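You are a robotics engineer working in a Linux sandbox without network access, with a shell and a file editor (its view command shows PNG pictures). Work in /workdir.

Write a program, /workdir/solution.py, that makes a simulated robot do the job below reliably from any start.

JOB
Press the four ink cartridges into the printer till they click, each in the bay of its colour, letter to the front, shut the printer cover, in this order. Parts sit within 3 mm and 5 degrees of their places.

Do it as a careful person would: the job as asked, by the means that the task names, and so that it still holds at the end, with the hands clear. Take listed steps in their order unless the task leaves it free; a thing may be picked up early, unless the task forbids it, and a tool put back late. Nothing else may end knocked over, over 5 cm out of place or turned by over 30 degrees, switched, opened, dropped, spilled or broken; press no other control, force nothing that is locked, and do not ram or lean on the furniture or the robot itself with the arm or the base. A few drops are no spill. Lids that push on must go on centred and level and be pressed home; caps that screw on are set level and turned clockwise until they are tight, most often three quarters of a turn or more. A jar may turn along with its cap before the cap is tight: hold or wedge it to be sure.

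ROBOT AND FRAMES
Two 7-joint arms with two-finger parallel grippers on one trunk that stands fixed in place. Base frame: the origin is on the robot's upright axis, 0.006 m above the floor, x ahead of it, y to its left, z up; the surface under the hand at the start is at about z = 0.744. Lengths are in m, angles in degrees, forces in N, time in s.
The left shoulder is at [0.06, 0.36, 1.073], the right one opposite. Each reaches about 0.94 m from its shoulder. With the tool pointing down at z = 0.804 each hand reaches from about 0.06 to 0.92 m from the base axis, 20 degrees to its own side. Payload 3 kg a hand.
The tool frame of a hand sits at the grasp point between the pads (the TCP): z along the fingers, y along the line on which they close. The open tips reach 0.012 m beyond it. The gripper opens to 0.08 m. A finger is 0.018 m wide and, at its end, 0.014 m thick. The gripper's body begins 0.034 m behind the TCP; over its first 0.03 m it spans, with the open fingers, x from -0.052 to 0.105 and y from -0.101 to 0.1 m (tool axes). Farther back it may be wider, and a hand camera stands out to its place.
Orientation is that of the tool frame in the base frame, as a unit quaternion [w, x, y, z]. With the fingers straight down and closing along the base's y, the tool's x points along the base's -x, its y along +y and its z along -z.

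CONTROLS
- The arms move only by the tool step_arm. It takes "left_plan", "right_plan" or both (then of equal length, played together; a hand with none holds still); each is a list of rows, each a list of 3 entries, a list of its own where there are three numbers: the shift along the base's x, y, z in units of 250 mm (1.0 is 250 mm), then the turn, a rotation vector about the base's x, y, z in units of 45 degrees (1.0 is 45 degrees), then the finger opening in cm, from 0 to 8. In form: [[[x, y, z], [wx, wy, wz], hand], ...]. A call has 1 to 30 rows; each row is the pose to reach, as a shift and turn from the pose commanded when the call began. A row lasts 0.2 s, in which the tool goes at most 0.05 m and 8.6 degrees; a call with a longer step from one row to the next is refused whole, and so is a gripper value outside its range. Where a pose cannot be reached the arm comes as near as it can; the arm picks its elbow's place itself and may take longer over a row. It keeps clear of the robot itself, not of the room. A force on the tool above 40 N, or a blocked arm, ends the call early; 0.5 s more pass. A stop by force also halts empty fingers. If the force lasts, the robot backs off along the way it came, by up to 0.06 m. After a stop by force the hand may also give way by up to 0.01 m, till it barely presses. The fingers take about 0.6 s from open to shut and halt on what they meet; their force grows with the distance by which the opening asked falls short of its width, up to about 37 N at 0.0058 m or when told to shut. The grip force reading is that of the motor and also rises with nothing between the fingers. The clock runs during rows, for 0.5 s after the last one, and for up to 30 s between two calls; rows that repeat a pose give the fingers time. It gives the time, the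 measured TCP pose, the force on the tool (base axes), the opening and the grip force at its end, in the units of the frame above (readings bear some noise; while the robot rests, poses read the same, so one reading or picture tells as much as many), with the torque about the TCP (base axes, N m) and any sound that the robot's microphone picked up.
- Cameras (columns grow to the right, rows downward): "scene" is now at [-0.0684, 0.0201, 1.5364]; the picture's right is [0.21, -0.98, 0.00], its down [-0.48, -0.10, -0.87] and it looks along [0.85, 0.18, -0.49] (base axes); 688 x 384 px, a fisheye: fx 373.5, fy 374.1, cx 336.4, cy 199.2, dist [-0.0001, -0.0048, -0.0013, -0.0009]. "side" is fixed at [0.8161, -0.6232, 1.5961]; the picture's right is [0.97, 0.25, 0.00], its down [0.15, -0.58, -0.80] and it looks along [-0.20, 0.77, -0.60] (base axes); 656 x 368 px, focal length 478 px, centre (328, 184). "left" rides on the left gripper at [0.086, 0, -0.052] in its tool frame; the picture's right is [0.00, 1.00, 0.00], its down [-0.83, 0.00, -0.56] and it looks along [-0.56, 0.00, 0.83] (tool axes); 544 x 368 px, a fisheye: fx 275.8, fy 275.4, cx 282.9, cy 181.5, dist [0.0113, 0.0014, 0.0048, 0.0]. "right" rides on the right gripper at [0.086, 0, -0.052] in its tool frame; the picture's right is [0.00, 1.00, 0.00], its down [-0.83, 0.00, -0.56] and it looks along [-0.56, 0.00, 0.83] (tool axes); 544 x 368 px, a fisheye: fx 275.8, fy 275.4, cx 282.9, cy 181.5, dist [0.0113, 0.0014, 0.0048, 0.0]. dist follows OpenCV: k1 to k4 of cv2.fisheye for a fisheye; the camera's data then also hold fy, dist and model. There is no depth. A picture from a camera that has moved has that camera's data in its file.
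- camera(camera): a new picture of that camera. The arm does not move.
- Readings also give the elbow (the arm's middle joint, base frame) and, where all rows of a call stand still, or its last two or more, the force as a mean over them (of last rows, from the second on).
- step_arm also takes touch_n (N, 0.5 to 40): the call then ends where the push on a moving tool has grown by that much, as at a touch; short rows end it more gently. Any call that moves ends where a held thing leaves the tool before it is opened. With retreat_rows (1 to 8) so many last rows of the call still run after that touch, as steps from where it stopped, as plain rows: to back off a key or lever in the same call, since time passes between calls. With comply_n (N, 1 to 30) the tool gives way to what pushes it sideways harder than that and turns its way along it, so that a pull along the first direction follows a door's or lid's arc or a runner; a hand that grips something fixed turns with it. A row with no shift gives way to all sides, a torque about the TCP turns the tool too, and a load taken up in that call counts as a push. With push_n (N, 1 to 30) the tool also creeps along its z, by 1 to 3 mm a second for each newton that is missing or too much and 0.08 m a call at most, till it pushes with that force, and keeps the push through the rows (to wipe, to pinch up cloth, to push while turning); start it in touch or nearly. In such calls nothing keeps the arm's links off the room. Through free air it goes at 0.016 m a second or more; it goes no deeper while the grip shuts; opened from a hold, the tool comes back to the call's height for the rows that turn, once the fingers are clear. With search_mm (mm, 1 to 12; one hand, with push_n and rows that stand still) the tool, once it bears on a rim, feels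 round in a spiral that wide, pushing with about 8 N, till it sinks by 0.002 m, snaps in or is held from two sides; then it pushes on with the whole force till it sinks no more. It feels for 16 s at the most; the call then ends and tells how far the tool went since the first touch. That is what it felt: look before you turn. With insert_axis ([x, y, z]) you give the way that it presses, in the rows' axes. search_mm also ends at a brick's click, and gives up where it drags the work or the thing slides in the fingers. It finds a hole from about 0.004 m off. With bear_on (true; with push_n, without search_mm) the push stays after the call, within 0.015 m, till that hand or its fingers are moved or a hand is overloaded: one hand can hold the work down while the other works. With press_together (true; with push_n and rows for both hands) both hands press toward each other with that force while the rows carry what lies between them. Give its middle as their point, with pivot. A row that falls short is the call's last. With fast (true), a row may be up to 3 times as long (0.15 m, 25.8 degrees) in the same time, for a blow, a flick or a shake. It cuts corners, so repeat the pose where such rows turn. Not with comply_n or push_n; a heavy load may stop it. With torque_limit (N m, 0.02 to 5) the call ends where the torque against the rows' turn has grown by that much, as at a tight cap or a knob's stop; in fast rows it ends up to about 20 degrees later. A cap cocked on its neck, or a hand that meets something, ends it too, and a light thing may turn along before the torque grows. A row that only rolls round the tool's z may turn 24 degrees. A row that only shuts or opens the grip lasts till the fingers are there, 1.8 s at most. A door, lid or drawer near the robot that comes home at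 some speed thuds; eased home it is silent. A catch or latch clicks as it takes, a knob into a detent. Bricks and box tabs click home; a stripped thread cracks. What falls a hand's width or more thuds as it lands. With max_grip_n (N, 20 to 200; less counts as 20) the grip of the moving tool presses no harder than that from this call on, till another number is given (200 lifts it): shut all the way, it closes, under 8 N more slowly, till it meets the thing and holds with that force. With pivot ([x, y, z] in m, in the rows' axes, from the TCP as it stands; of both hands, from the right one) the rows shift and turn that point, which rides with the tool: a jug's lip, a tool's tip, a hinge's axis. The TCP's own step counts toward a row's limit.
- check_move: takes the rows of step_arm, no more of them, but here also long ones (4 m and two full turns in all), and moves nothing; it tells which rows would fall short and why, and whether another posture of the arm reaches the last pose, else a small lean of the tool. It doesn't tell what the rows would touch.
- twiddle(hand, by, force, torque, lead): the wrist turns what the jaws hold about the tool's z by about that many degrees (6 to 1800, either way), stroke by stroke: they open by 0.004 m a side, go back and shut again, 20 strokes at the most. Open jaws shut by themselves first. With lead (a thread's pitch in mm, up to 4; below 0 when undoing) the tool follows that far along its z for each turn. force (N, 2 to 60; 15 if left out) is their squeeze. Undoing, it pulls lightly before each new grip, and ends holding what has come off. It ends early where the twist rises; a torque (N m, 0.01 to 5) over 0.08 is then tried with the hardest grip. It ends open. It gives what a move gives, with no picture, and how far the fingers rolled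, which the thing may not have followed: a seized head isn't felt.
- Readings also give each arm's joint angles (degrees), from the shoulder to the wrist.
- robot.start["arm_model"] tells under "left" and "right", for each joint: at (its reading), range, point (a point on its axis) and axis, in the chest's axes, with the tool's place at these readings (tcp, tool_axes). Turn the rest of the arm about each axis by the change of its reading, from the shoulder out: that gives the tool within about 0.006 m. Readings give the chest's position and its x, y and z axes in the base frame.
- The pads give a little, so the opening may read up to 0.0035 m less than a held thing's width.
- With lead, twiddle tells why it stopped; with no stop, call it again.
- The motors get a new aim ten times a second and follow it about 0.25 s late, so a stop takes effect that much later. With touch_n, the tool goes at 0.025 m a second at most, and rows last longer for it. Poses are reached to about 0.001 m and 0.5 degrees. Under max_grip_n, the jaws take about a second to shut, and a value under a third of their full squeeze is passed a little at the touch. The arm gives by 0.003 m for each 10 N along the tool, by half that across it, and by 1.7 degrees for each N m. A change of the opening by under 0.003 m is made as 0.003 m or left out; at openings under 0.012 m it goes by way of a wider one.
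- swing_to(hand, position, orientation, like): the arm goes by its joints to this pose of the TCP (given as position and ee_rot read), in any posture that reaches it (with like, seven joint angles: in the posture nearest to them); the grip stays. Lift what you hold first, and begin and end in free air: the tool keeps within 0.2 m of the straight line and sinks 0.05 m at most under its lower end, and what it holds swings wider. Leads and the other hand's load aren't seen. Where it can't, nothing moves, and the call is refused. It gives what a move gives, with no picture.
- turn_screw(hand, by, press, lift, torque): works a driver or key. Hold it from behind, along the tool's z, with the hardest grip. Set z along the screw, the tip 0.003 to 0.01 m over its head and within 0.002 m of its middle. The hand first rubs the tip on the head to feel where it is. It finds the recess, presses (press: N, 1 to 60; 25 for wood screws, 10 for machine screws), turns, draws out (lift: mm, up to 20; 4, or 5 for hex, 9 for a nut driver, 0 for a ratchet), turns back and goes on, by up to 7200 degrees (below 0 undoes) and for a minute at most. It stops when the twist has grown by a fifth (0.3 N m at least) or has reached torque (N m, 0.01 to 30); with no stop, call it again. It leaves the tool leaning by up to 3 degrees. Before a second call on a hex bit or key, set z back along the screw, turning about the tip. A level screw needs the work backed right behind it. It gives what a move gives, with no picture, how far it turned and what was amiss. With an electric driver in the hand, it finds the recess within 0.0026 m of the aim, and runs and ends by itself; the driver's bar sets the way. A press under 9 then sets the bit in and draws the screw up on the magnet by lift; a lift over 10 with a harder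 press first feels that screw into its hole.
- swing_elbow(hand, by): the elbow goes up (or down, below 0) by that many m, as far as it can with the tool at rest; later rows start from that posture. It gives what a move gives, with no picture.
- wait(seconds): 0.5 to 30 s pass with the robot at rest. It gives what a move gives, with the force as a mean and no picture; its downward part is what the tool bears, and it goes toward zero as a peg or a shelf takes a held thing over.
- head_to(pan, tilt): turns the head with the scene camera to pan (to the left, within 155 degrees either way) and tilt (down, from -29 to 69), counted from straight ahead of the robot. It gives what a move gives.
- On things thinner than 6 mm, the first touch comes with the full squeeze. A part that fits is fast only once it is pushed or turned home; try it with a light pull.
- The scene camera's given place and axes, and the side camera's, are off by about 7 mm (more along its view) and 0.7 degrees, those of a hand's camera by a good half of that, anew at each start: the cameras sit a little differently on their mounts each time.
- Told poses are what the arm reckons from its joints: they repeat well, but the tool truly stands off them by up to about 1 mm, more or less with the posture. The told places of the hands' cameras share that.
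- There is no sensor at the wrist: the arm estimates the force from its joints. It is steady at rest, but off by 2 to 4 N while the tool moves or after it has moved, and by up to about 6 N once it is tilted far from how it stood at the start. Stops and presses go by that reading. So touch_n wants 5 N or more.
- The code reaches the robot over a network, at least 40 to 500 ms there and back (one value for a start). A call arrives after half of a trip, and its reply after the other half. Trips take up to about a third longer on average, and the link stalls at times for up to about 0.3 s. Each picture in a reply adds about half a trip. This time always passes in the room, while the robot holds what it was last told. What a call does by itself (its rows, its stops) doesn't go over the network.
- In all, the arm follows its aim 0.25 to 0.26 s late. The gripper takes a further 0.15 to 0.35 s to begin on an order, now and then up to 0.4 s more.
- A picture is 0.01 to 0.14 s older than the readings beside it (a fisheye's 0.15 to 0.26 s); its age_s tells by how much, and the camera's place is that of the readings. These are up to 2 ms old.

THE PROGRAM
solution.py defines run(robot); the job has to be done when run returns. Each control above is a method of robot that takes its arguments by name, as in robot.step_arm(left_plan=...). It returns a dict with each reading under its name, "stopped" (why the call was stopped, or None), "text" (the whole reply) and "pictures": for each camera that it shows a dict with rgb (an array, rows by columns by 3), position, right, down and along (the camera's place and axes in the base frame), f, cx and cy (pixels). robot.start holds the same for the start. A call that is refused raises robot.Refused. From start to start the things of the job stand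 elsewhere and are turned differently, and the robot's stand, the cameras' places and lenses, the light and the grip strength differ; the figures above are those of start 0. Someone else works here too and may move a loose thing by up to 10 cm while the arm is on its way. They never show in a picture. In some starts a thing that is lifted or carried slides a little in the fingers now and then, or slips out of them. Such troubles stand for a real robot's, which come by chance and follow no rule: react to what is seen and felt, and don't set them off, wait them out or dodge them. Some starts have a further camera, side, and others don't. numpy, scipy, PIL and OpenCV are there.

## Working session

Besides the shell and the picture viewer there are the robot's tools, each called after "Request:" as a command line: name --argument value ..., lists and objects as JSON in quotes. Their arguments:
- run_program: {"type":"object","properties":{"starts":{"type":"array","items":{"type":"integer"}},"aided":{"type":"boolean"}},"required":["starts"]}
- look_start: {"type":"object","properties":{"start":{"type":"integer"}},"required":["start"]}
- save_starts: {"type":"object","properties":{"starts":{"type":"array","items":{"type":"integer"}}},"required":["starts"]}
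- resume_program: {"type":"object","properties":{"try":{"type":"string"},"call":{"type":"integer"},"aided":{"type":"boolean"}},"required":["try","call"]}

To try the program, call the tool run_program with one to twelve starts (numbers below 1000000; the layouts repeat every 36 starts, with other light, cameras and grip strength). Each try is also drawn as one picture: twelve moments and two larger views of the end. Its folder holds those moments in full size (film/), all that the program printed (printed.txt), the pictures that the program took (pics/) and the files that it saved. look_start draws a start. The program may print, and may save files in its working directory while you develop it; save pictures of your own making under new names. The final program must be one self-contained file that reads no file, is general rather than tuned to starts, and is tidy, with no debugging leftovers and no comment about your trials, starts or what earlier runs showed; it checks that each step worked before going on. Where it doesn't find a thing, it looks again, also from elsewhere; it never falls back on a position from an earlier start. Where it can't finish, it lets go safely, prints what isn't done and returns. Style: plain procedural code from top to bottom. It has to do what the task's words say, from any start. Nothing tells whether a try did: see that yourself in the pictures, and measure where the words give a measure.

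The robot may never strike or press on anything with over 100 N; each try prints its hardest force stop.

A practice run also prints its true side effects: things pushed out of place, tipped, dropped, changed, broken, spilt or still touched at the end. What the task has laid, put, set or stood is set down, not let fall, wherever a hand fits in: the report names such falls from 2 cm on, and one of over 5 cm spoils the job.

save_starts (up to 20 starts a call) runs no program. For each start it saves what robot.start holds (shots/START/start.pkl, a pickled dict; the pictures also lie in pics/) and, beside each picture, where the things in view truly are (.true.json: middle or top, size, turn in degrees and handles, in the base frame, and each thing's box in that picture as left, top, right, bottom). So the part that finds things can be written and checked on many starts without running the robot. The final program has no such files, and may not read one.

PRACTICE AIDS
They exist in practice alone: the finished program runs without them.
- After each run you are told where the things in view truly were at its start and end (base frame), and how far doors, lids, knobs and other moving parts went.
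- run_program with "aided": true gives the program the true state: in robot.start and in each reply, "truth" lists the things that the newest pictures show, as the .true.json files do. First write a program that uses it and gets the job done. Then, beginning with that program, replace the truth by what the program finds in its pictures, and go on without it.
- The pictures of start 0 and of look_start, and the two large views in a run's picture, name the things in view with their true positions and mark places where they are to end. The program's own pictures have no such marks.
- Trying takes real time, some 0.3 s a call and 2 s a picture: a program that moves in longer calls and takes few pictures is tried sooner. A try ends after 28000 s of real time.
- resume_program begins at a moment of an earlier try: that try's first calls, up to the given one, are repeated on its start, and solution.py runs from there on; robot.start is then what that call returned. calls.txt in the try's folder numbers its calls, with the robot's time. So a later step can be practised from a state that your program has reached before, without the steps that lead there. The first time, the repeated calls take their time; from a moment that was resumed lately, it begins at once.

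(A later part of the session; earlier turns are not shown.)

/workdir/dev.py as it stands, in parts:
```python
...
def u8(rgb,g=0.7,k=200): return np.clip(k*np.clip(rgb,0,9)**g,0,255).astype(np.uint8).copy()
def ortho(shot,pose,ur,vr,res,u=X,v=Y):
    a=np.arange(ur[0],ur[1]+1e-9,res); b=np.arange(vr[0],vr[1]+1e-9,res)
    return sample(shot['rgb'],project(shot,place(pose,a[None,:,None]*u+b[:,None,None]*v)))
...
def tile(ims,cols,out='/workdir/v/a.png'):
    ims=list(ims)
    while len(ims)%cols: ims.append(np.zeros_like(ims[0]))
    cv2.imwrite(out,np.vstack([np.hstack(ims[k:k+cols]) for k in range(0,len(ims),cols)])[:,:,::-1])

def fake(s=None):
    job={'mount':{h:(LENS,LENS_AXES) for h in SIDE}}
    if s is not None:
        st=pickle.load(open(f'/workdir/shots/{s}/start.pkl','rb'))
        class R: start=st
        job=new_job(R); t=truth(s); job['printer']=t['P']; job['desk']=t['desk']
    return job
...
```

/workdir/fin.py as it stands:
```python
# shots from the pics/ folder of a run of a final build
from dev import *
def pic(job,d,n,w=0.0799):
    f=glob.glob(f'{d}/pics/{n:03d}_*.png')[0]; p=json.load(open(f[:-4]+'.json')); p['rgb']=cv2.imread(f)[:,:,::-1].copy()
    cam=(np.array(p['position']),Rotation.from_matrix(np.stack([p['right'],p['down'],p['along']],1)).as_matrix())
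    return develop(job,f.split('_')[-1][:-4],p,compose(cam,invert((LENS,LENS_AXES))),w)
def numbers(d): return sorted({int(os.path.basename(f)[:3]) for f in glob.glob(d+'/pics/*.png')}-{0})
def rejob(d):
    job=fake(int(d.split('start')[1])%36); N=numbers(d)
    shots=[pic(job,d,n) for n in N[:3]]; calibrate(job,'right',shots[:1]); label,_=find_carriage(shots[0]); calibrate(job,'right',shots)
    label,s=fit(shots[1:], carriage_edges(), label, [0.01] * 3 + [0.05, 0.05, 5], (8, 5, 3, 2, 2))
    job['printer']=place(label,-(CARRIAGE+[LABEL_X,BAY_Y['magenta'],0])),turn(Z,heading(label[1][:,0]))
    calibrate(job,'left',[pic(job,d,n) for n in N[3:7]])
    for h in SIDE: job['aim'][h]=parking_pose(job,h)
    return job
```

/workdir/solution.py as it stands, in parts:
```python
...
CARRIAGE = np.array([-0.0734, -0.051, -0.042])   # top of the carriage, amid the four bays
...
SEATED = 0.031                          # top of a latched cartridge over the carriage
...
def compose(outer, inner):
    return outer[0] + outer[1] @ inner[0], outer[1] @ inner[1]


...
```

Request:
run_program --starts '[227112,804918,764444,713751,725008,216302,196403,288438,441457,168731,953907,733138]'

```text
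start 227112: the program ran to its end; ended at 349 s after 161 calls; force stops 0; side effects: none; picture: runs/036_start227112/film.png
truly, at the start (base frame, m): ink cartridge middle [0.625, 0.187, 0.78], turned 61.0 degrees; ink cartridge middle [0.591, 0.124, 0.78], turned 61.0 degrees; ink cartridge middle [0.611, 0.154, 0.78], turned -119.0 degrees; ink cartridge middle [0.645, 0.217, 0.78], turned -119.0 degrees; printer cover middle [0.792, -0.128, 0.959], turned to 112.9 degrees (shut 0.0, open 125.0)
truly, at the end (base frame, m): ink cartridge middle [0.693, -0.146, 0.847], turned -86.0 degrees; ink cartridge middle [0.695, -0.172, 0.847], turned -86.0 degrees; ink cartridge middle [0.696, -0.198, 0.848], turned -87.0 degrees; ink cartridge middle [0.698, -0.224, 0.847], turned -86.0 degrees; printer cover middle [0.686, -0.135, 0.884], turned to -0.0 degrees (shut 0.0, open 125.0); blue plug middle [0.616, 0.379, 0.753], turned -176.0 degrees; yellow plug middle [0.539, 0.389, 0.753], turned -176.0 degrees
truly, parts that move: printer cover turns from 0 (shut) to 125 (open) degrees: 112.9 at the start, -0 to 113.4 on the way, -0 at the end; end desk cable flap turns from 0 (shut) to 95 (open) degrees: -0 at the start, -0 to -0 on the way, -0 at the end
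Done.

start 804918: the program ran to its end; ended at 439 s after 196 calls; force stops 0; side effects: none; picture: runs/036_start804918/film.png
truly, at the start (base frame, m): ink cartridge middle [0.567, 0.181, 0.785], turned 112.0 degrees; ink cartridge middle [0.595, 0.114, 0.785], turned 112.0 degrees; ink cartridge middle [0.584, 0.149, 0.785], turned -68.0 degrees; ink cartridge middle [0.557, 0.215, 0.785], turned -68.0 degrees; printer cover middle [0.833, -0.111, 0.96], turned to 120.0 degrees (shut 0.0, open 125.0)
truly, at the end (base frame, m): ink cartridge middle [0.724, -0.111, 0.852], turned -97.0 degrees; ink cartridge middle [0.721, -0.137, 0.852], turned -96.0 degrees; ink cartridge middle [0.718, -0.162, 0.852], turned -96.0 degrees; ink cartridge middle [0.715, -0.188, 0.852], turned -96.0 degrees; printer cover middle [0.719, -0.098, 0.89], turned to -0.0 degrees (shut 0.0, open 125.0); yellow plug middle [0.668, 0.444, 0.759], turned 174.0 degrees; blue plug middle [0.741, 0.42, 0.759], turned 174.0 degrees; green plug middle [0.695, 0.355, 0.757], turned 174.0 degrees
truly, parts that move: printer cover turns from 0 (shut) to 125 (open) degrees: 120 at the start, -0 to 120.7 on the way, -0 at the end; end desk cable flap turns from 0 (shut) to 95 (open) degrees: -0 at the start, -0 to -0 on the way, -0 at the end
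Setback: the cyan cartridge slipped out of the fingers.
Done.

start 764444: the program ran to its end; ended at 331 s after 145 calls; force stops 0; side effects: none; picture: runs/036_start764444/film.png
truly, at the start (base frame, m): ink cartridge middle [0.615, 0.123, 0.785], turned 73.0 degrees; ink cartridge middle [0.594, 0.055, 0.785], turned 73.0 degrees; ink cartridge middle [0.608, 0.088, 0.785], turned -107.0 degrees; ink cartridge middle [0.629, 0.157, 0.785], turned -107.0 degrees; printer cover middle [0.759, -0.228, 0.963], turned to 114.9 degrees (shut 0.0, open 125.0)
truly, at the end (base frame, m): ink cartridge middle [0.656, -0.218, 0.852], turned -102.0 degrees; ink cartridge middle [0.651, -0.244, 0.852], turned -102.0 degrees; ink cartridge middle [0.646, -0.269, 0.852], turned -102.0 degrees; ink cartridge middle [0.64, -0.295, 0.852], turned -102.0 degrees; printer cover middle [0.652, -0.205, 0.889], turned to -0.0 degrees (shut 0.0, open 125.0); yellow plug middle [0.652, 0.339, 0.758], turned 168.0 degrees; inkjet printer middle [0.699, -0.215, 0.819], turned -102.0 degrees
truly, parts that move: printer cover turns from 0 (shut) to 125 (open) degrees: 114.9 at the start, -0 to 115.5 on the way, -0 at the end; end desk cable flap turns from 0 (shut) to 95 (open) degrees: 14.8 at the start, 14.8 to 14.8 on the way, 14.8 at the end
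Done.

start 713751: the program ran to its end; ended at 512 s after 240 calls; force stops 0; side effects: none; picture: runs/036_start713751/film.png
truly, at the start (base frame, m): ink cartridge middle [0.674, 0.084, 0.774], turned 85.0 degrees; ink cartridge middle [0.667, 0.012, 0.774], turned 85.0 degrees; ink cartridge middle [0.674, 0.048, 0.774], turned -95.0 degrees; ink cartridge middle [0.68, 0.119, 0.774], turned -95.0 degrees; printer cover middle [0.745, -0.259, 0.948], turned to 120.0 degrees (shut 0.0, open 125.0)
truly, at the end (base frame, m): ink cartridge middle [0.636, -0.255, 0.841], turned -99.0 degrees; ink cartridge middle [0.632, -0.281, 0.841], turned -99.0 degrees; ink cartridge middle [0.628, -0.306, 0.841], turned -98.0 degrees; ink cartridge middle [0.624, -0.332, 0.841], turned -98.0 degrees; printer cover middle [0.631, -0.242, 0.878], turned to -0.0 degrees (shut 0.0, open 125.0); inkjet printer middle [0.678, -0.249, 0.808], turned -98.0 degrees
truly, parts that move: printer cover turns from 0 (shut) to 125 (open) degrees: 120 at the start, -0 to 120.6 on the way, -0 at the end; end desk cable flap turns from 0 (shut) to 95 (open) degrees: -0 at the start, -0 to -0 on the way, -0 at the end
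Setback: the cyan cartridge slipped out of the fingers.
Setback: the cyan cartridge slipped out of the fingers.
Done.

start 725008: the program ran to its end; ended at 858 s after 351 calls; force stops 0; side effects: none; picture: runs/036_start725008/film.png
truly, at the start (base frame, m): ink cartridge middle [0.666, 0.109, 0.79], turned 85.0 degrees; ink cartridge middle [0.659, 0.037, 0.79], turned 85.0 degrees; ink cartridge middle [0.665, 0.073, 0.79], turned -95.0 degrees; ink cartridge middle [0.672, 0.144, 0.79], turned -95.0 degrees; printer cover middle [0.724, -0.235, 0.968], turned to 114.0 degrees (shut 0.0, open 125.0)
truly, at the end (base frame, m): ink cartridge middle [0.622, -0.234, 0.857], turned -97.0 degrees; ink cartridge middle [0.618, -0.26, 0.858], turned -97.0 degrees; ink cartridge middle [0.615, -0.286, 0.857], turned -97.0 degrees; ink cartridge middle [0.612, -0.312, 0.857], turned -97.0 degrees; printer cover middle [0.617, -0.222, 0.894], turned to -0.0 degrees (shut 0.0, open 125.0); inkjet printer middle [0.664, -0.227, 0.825], turned -97.0 degrees; yellow plug middle [0.571, 0.321, 0.763], turned 173.0 degrees; blue plug middle [0.645, 0.296, 0.763], turned 173.0 degrees
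truly, parts that move: printer cover turns from 0 (shut) to 125 (open) degrees: 114 at the start, -0 to 114.5 on the way, -0 at the end; end desk cable flap turns from 0 (shut) to 95 (open) degrees: 8.7 at the start, 8.7 to 8.7 on the way, 8.7 at the end
Setback: the black cartridge slipped out of the fingers.
Setback: the black cartridge could not be set down squarely.
Setback: the black cartridge slipped out of the fingers.
Setback: the black cartridge slipped out of the fingers.
Setback: the black cartridge slipped out of the fingers.
Done.

start 216302: the program ran to its end; ended at 1288 s after 614 calls; force stops 0; side effects: none; picture: runs/036_start216302/film.png
truly, at the start (base frame, m): ink cartridge middle [0.62, 0.236, 0.777], turned 100.0 degrees; ink cartridge middle [0.632, 0.165, 0.777], turned 100.0 degrees; ink cartridge middle [0.629, 0.201, 0.777], turned -80.0 degrees; ink cartridge middle [0.475, 0.294, 0.752], turned -176.0 degrees; printer cover middle [0.822, -0.038, 0.949], turned to 124.3 degrees (shut 0.0, open 125.0)
truly, at the end (base frame, m): ink cartridge middle [0.712, -0.069, 0.844], turned -81.0 degrees; ink cartridge middle [0.717, -0.095, 0.845], turned -80.0 degrees; ink cartridge middle [0.721, -0.12, 0.844], turned -80.0 degrees; ink cartridge middle [0.726, -0.146, 0.844], turned -80.0 degrees; printer cover middle [0.704, -0.058, 0.882], turned to -0.0 degrees (shut 0.0, open 125.0); blue plug middle [0.58, 0.445, 0.75], turned -170.0 degrees; red plug middle [0.631, 0.375, 0.749], turned -170.0 degrees; yellow plug middle [0.502, 0.447, 0.75], turned -170.0 degrees; green plug middle [0.553, 0.369, 0.749], turned -170.0 degrees
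truly, parts that move: printer cover turns from 0 (shut) to 125 (open) degrees: 124.3 at the start, 0 to 125 on the way, -0 at the end; end desk cable flap turns from 0 (shut) to 95 (open) degrees: -0 at the start, -0 to -0 on the way, -0 at the end
Setback: the cyan cartridge slipped out of the fingers.
Setback: the yellow cartridge slipped out of the fingers.
Setback: the yellow cartridge slipped out of the fingers.
Setback: the yellow cartridge slipped out of the fingers.
Setback: the yellow cartridge slipped out of the fingers.
Setback: the cyan cartridge slipped out of the fingers.
Setback: the yellow cartridge slipped out of the fingers.
Setback: the cyan cartridge slipped out of the fingers.
Setback: the cyan cartridge is no longer where it was seen.
Setback: the cyan cartridge slipped out of the fingers.
Done.

start 196403: the program ran to its end; ended at 361 s after 193 calls; force stops 0; side effects: none; picture: runs/036_start196403/film.png
truly, at the start (base frame, m): ink cartridge middle [0.704, 0.086, 0.785], turned 104.0 degrees; ink cartridge middle [0.721, 0.016, 0.785], turned 104.0 degrees; ink cartridge middle [0.716, 0.052, 0.785], turned -76.0 degrees; ink cartridge middle [0.699, 0.122, 0.785], turned -76.0 degrees; printer cover middle [0.853, -0.251, 0.966], turned to 107.6 degrees (shut 0.0, open 125.0)
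truly, at the end (base frame, m): ink cartridge middle [0.76, -0.262, 0.852], turned -91.0 degrees; ink cartridge middle [0.759, -0.288, 0.852], turned -91.0 degrees; ink cartridge middle [0.759, -0.314, 0.852], turned -91.0 degrees; ink cartridge middle [0.759, -0.34, 0.852], turned -91.0 degrees; printer cover middle [0.754, -0.25, 0.889], turned to -0.0 degrees (shut 0.0, open 125.0)
truly, parts that move: printer cover turns from 0 (shut) to 125 (open) degrees: 107.6 at the start, -0 to 107.9 on the way, -0 at the end; end desk cable flap turns from 0 (shut) to 95 (open) degrees: -0 at the start, -0 to -0 on the way, -0 at the end
Setback: the magenta cartridge slipped out of the fingers.
Done.

start 288438: the program ran to its end; ended at 708 s after 312 calls; force stops 0; side effects: none; picture: runs/036_start288438/film.png
truly, at the start (base frame, m): ink cartridge middle [0.547, 0.121, 0.782], turned 61.0 degrees; ink cartridge middle [0.512, 0.059, 0.782], turned 61.0 degrees; ink cartridge middle [0.532, 0.089, 0.782], turned -119.0 degrees; ink cartridge middle [0.568, 0.151, 0.782], turned -119.0 degrees; printer cover middle [0.749, -0.189, 0.962], turned to 110.4 degrees (shut 0.0, open 125.0); inkjet printer middle [0.695, -0.179, 0.816], turned -101.0 degrees
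truly, at the end (base frame, m): ink cartridge middle [0.652, -0.183, 0.849], turned -101.0 degrees; ink cartridge middle [0.647, -0.208, 0.849], turned -101.0 degrees; ink cartridge middle [0.642, -0.234, 0.849], turned -101.0 degrees; ink cartridge middle [0.637, -0.259, 0.85], turned -101.0 degrees; printer cover middle [0.648, -0.17, 0.886], turned to -0.0 degrees (shut 0.0, open 125.0); yellow plug middle [0.64, 0.374, 0.755], turned 169.0 degrees; blue plug middle [0.712, 0.345, 0.755], turned 169.0 degrees
truly, parts that move: printer cover turns from 0 (shut) to 125 (open) degrees: 110.4 at the start, -0 to 110.8 on the way, -0 at the end; end desk cable flap turns from 0 (shut) to 95 (open) degrees: 13.5 at the start, 13.5 to 13.5 on the way, 13.5 at the end
Setback: the yellow cartridge slipped out of the fingers.
Setback: the magenta cartridge slipped out of the fingers.
Setback: the cyan cartridge slipped out of the fingers.
Done.

start 441457: the program ran to its end; ended at 345 s after 189 calls; force stops 0; side effects: none; picture: runs/036_start441457/film.png
truly, at the start (base frame, m): ink cartridge middle [0.705, 0.159, 0.775], turned 128.0 degrees; ink cartridge middle [0.749, 0.102, 0.775], turned 128.0 degrees; ink cartridge middle [0.73, 0.132, 0.775], turned -52.0 degrees; ink cartridge middle [0.686, 0.189, 0.775], turned -52.0 degrees; printer cover middle [0.822, -0.125, 0.952], turned to 116.2 degrees (shut 0.0, open 125.0)
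truly, at the end (base frame, m): ink cartridge middle [0.722, -0.155, 0.842], turned -80.0 degrees; ink cartridge middle [0.727, -0.181, 0.843], turned -80.0 degrees; ink cartridge middle [0.731, -0.206, 0.842], turned -80.0 degrees; ink cartridge middle [0.735, -0.232, 0.842], turned -80.0 degrees; printer cover middle [0.714, -0.144, 0.88], turned to -0.0 degrees (shut 0.0, open 125.0); blue plug middle [0.59, 0.36, 0.748], turned -170.0 degrees; yellow plug middle [0.513, 0.361, 0.748], turned -170.0 degrees
truly, parts that move: printer cover turns from 0 (shut) to 125 (open) degrees: 116.2 at the start, -0 to 116.8 on the way, -0 at the end; end desk cable flap turns from 0 (shut) to 95 (open) degrees: -0 at the start, -0 to -0 on the way, -0 at the end
Done.

start 168731: the program ran to its end; ended at 351 s after 182 calls; force stops 0; side effects: none; picture: runs/036_start168731/film.png
truly, at the start (base frame, m): ink cartridge middle [0.689, 0.076, 0.79], turned 86.0 degrees; ink cartridge middle [0.684, 0.004, 0.79], turned 86.0 degrees; ink cartridge middle [0.689, 0.039, 0.79], turned -94.0 degrees; ink cartridge middle [0.695, 0.111, 0.79], turned -94.0 degrees; printer cover middle [0.863, -0.249, 0.967], turned to 117.2 degrees (shut 0.0, open 125.0)
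truly, at the end (base frame, m): ink cartridge middle [0.757, -0.252, 0.857], turned -95.0 degrees; ink cartridge middle [0.754, -0.277, 0.858], turned -95.0 degrees; ink cartridge middle [0.752, -0.304, 0.858], turned -95.0 degrees; ink cartridge middle [0.75, -0.329, 0.858], turned -95.0 degrees; printer cover middle [0.751, -0.239, 0.895], turned to -0.0 degrees (shut 0.0, open 125.0); yellow plug middle [0.688, 0.301, 0.764], turned 175.0 degrees
truly, parts that move: printer cover turns from 0 (shut) to 125 (open) degrees: 117.2 at the start, -0 to 117.7 on the way, -0 at the end; end desk cable flap turns from 0 (shut) to 95 (open) degrees: 6.7 at the start, 6.7 to 6.7 on the way, 6.7 at the end
Done.

start 953907: the program ran to its end; ended at 331 s after 166 calls; force stops 0; side effects: none; picture: runs/036_start953907/film.png
truly, at the start (base frame, m): ink cartridge middle [0.674, 0.084, 0.774], turned 85.0 degrees; ink cartridge middle [0.667, 0.012, 0.774], turned 85.0 degrees; ink cartridge middle [0.674, 0.048, 0.774], turned -95.0 degrees; ink cartridge middle [0.68, 0.119, 0.774], turned -95.0 degrees; printer cover middle [0.745, -0.259, 0.948], turned to 120.0 degrees (shut 0.0, open 125.0)
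truly, at the end (base frame, m): ink cartridge middle [0.635, -0.255, 0.841], turned -99.0 degrees; ink cartridge middle [0.632, -0.281, 0.841], turned -99.0 degrees; ink cartridge middle [0.628, -0.306, 0.841], turned -99.0 degrees; ink cartridge middle [0.624, -0.332, 0.841], turned -99.0 degrees; printer cover middle [0.631, -0.242, 0.878], turned to -0.0 degrees (shut 0.0, open 125.0); inkjet printer middle [0.678, -0.249, 0.808], turned -98.0 degrees
truly, parts that move: printer cover turns from 0 (shut) to 125 (open) degrees: 120 at the start, -0 to 120.6 on the way, -0 at the end; end desk cable flap turns from 0 (shut) to 95 (open) degrees: -0 at the start, -0 to -0 on the way, -0 at the end
Done.

start 733138: the program ran to its end; ended at 374 s after 196 calls; force stops 0; side effects: none; picture: runs/036_start733138/film.png
truly, at the start (base frame, m): ink cartridge middle [0.666, 0.041, 0.775], turned 130.0 degrees; ink cartridge middle [0.713, -0.015, 0.775], turned 130.0 degrees; ink cartridge middle [0.692, 0.015, 0.775], turned -50.0 degrees; ink cartridge middle [0.601, 0.113, 0.75], turned 124.0 degrees; printer cover middle [0.885, -0.232, 0.95], turned to 120.0 degrees (shut 0.0, open 125.0)
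truly, at the end (base frame, m): ink cartridge middle [0.781, -0.267, 0.843], turned -78.0 degrees; ink cartridge middle [0.787, -0.292, 0.843], turned -78.0 degrees; ink cartridge middle [0.792, -0.318, 0.843], turned -78.0 degrees; ink cartridge middle [0.797, -0.343, 0.843], turned -78.0 degrees; printer cover middle [0.772, -0.257, 0.88], turned to -0.0 degrees (shut 0.0, open 125.0)
truly, parts that move: printer cover turns from 0 (shut) to 125 (open) degrees: 120 at the start, -0 to 120.6 on the way, -0 at the end; end desk cable flap turns from 0 (shut) to 95 (open) degrees: -0 at the start, -0 to -0 on the way, -0 at the end
Done.
```

```bash
cd /workdir; cat > t66.py <<'E'
from fin import *
ims=[]
for d in sorted(glob.glob('runs/03[56]_*')):
    job=fake(int(d.split('start')[1])%36); sh=pic(job,d,numbers(d)[-1])
    im=u8(ortho(sh,compose(job['printer'],(CARRIAGE+SEATED*Z,np.eye(3))),(-0.075,0.075),(-0.045,0.065),0.0006,-Y,-X),0.7,170)
    cv2.putText(im,d.split('start')[1],(3,16),0,0.5,(0,255,0),1); ims.append(im)
tile(ims,6)
E
python t66.py; cat runs/03[56]_*/printed.txt | sed -E 's/(black|cyan|magenta|yellow)/X/' | sort | uniq -c; grep -l slipped runs/03[56]_*/printed.txt | wc -l; md5sum solution.py keep/final_035.py; md5sum runs/03[56]_*/solution.py | cut -c1-32 | uniq -c; grep -nE 'open\(|pickle|truth|LOG|imwrite|import ' solution.py; python -m pyflakes solution.py
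```

```text
     24 Done.
      1 Setback: the X cartridge could not be set down squarely.
      2 Setback: the X cartridge is no longer where it was seen.
     32 Setback: the X cartridge slipped out of the fingers.
10
135694a8fdbda75c227aa8c3cbbb0543  solution.py
135694a8fdbda75c227aa8c3cbbb0543  keep/final_035.py
     24 135694a8fdbda75c227aa8c3cbbb0543
7:import functools
8:import itertools
10:import cv2
11:import numpy as np
12:from scipy.spatial.transform import Rotation
python3.13: No module named pyflakes
```

View /workdir/v/a.png

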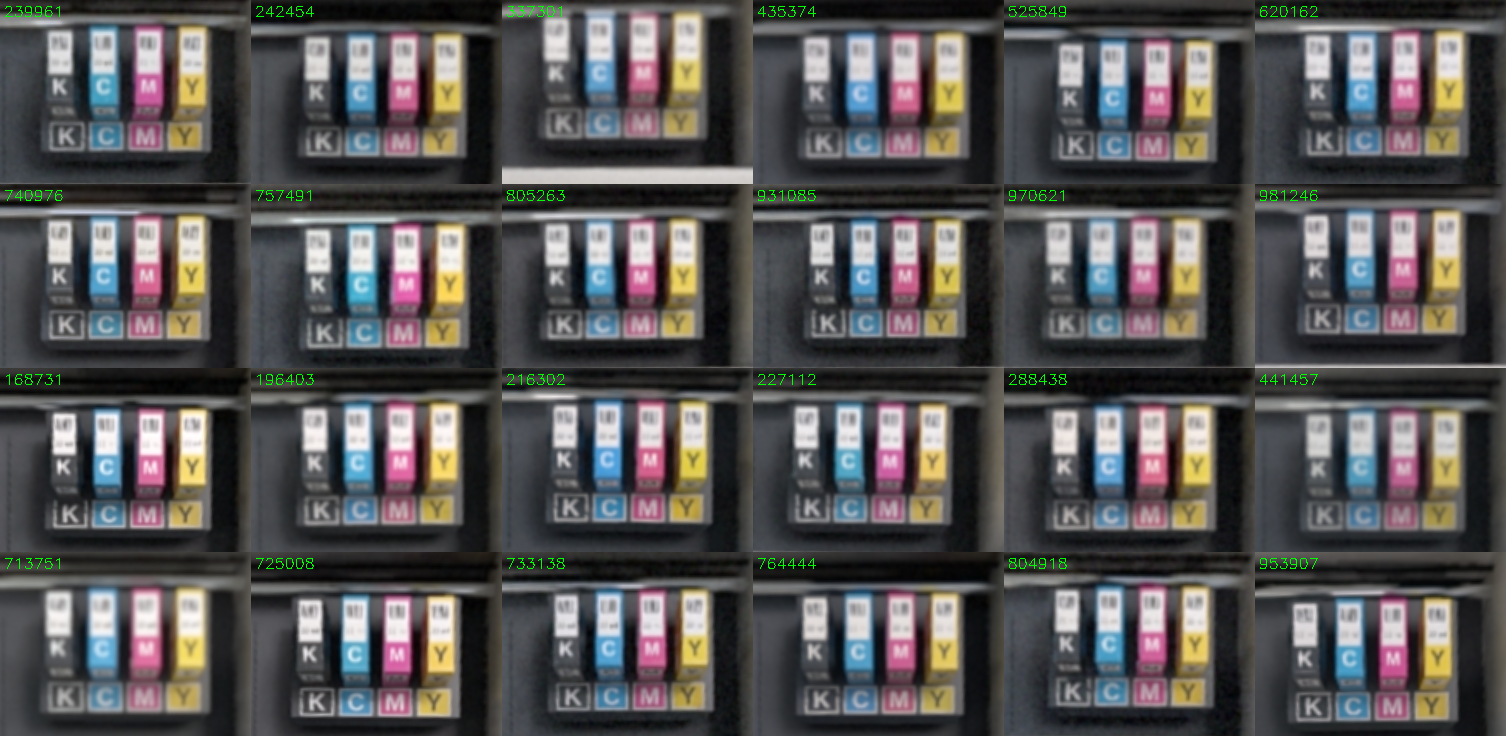

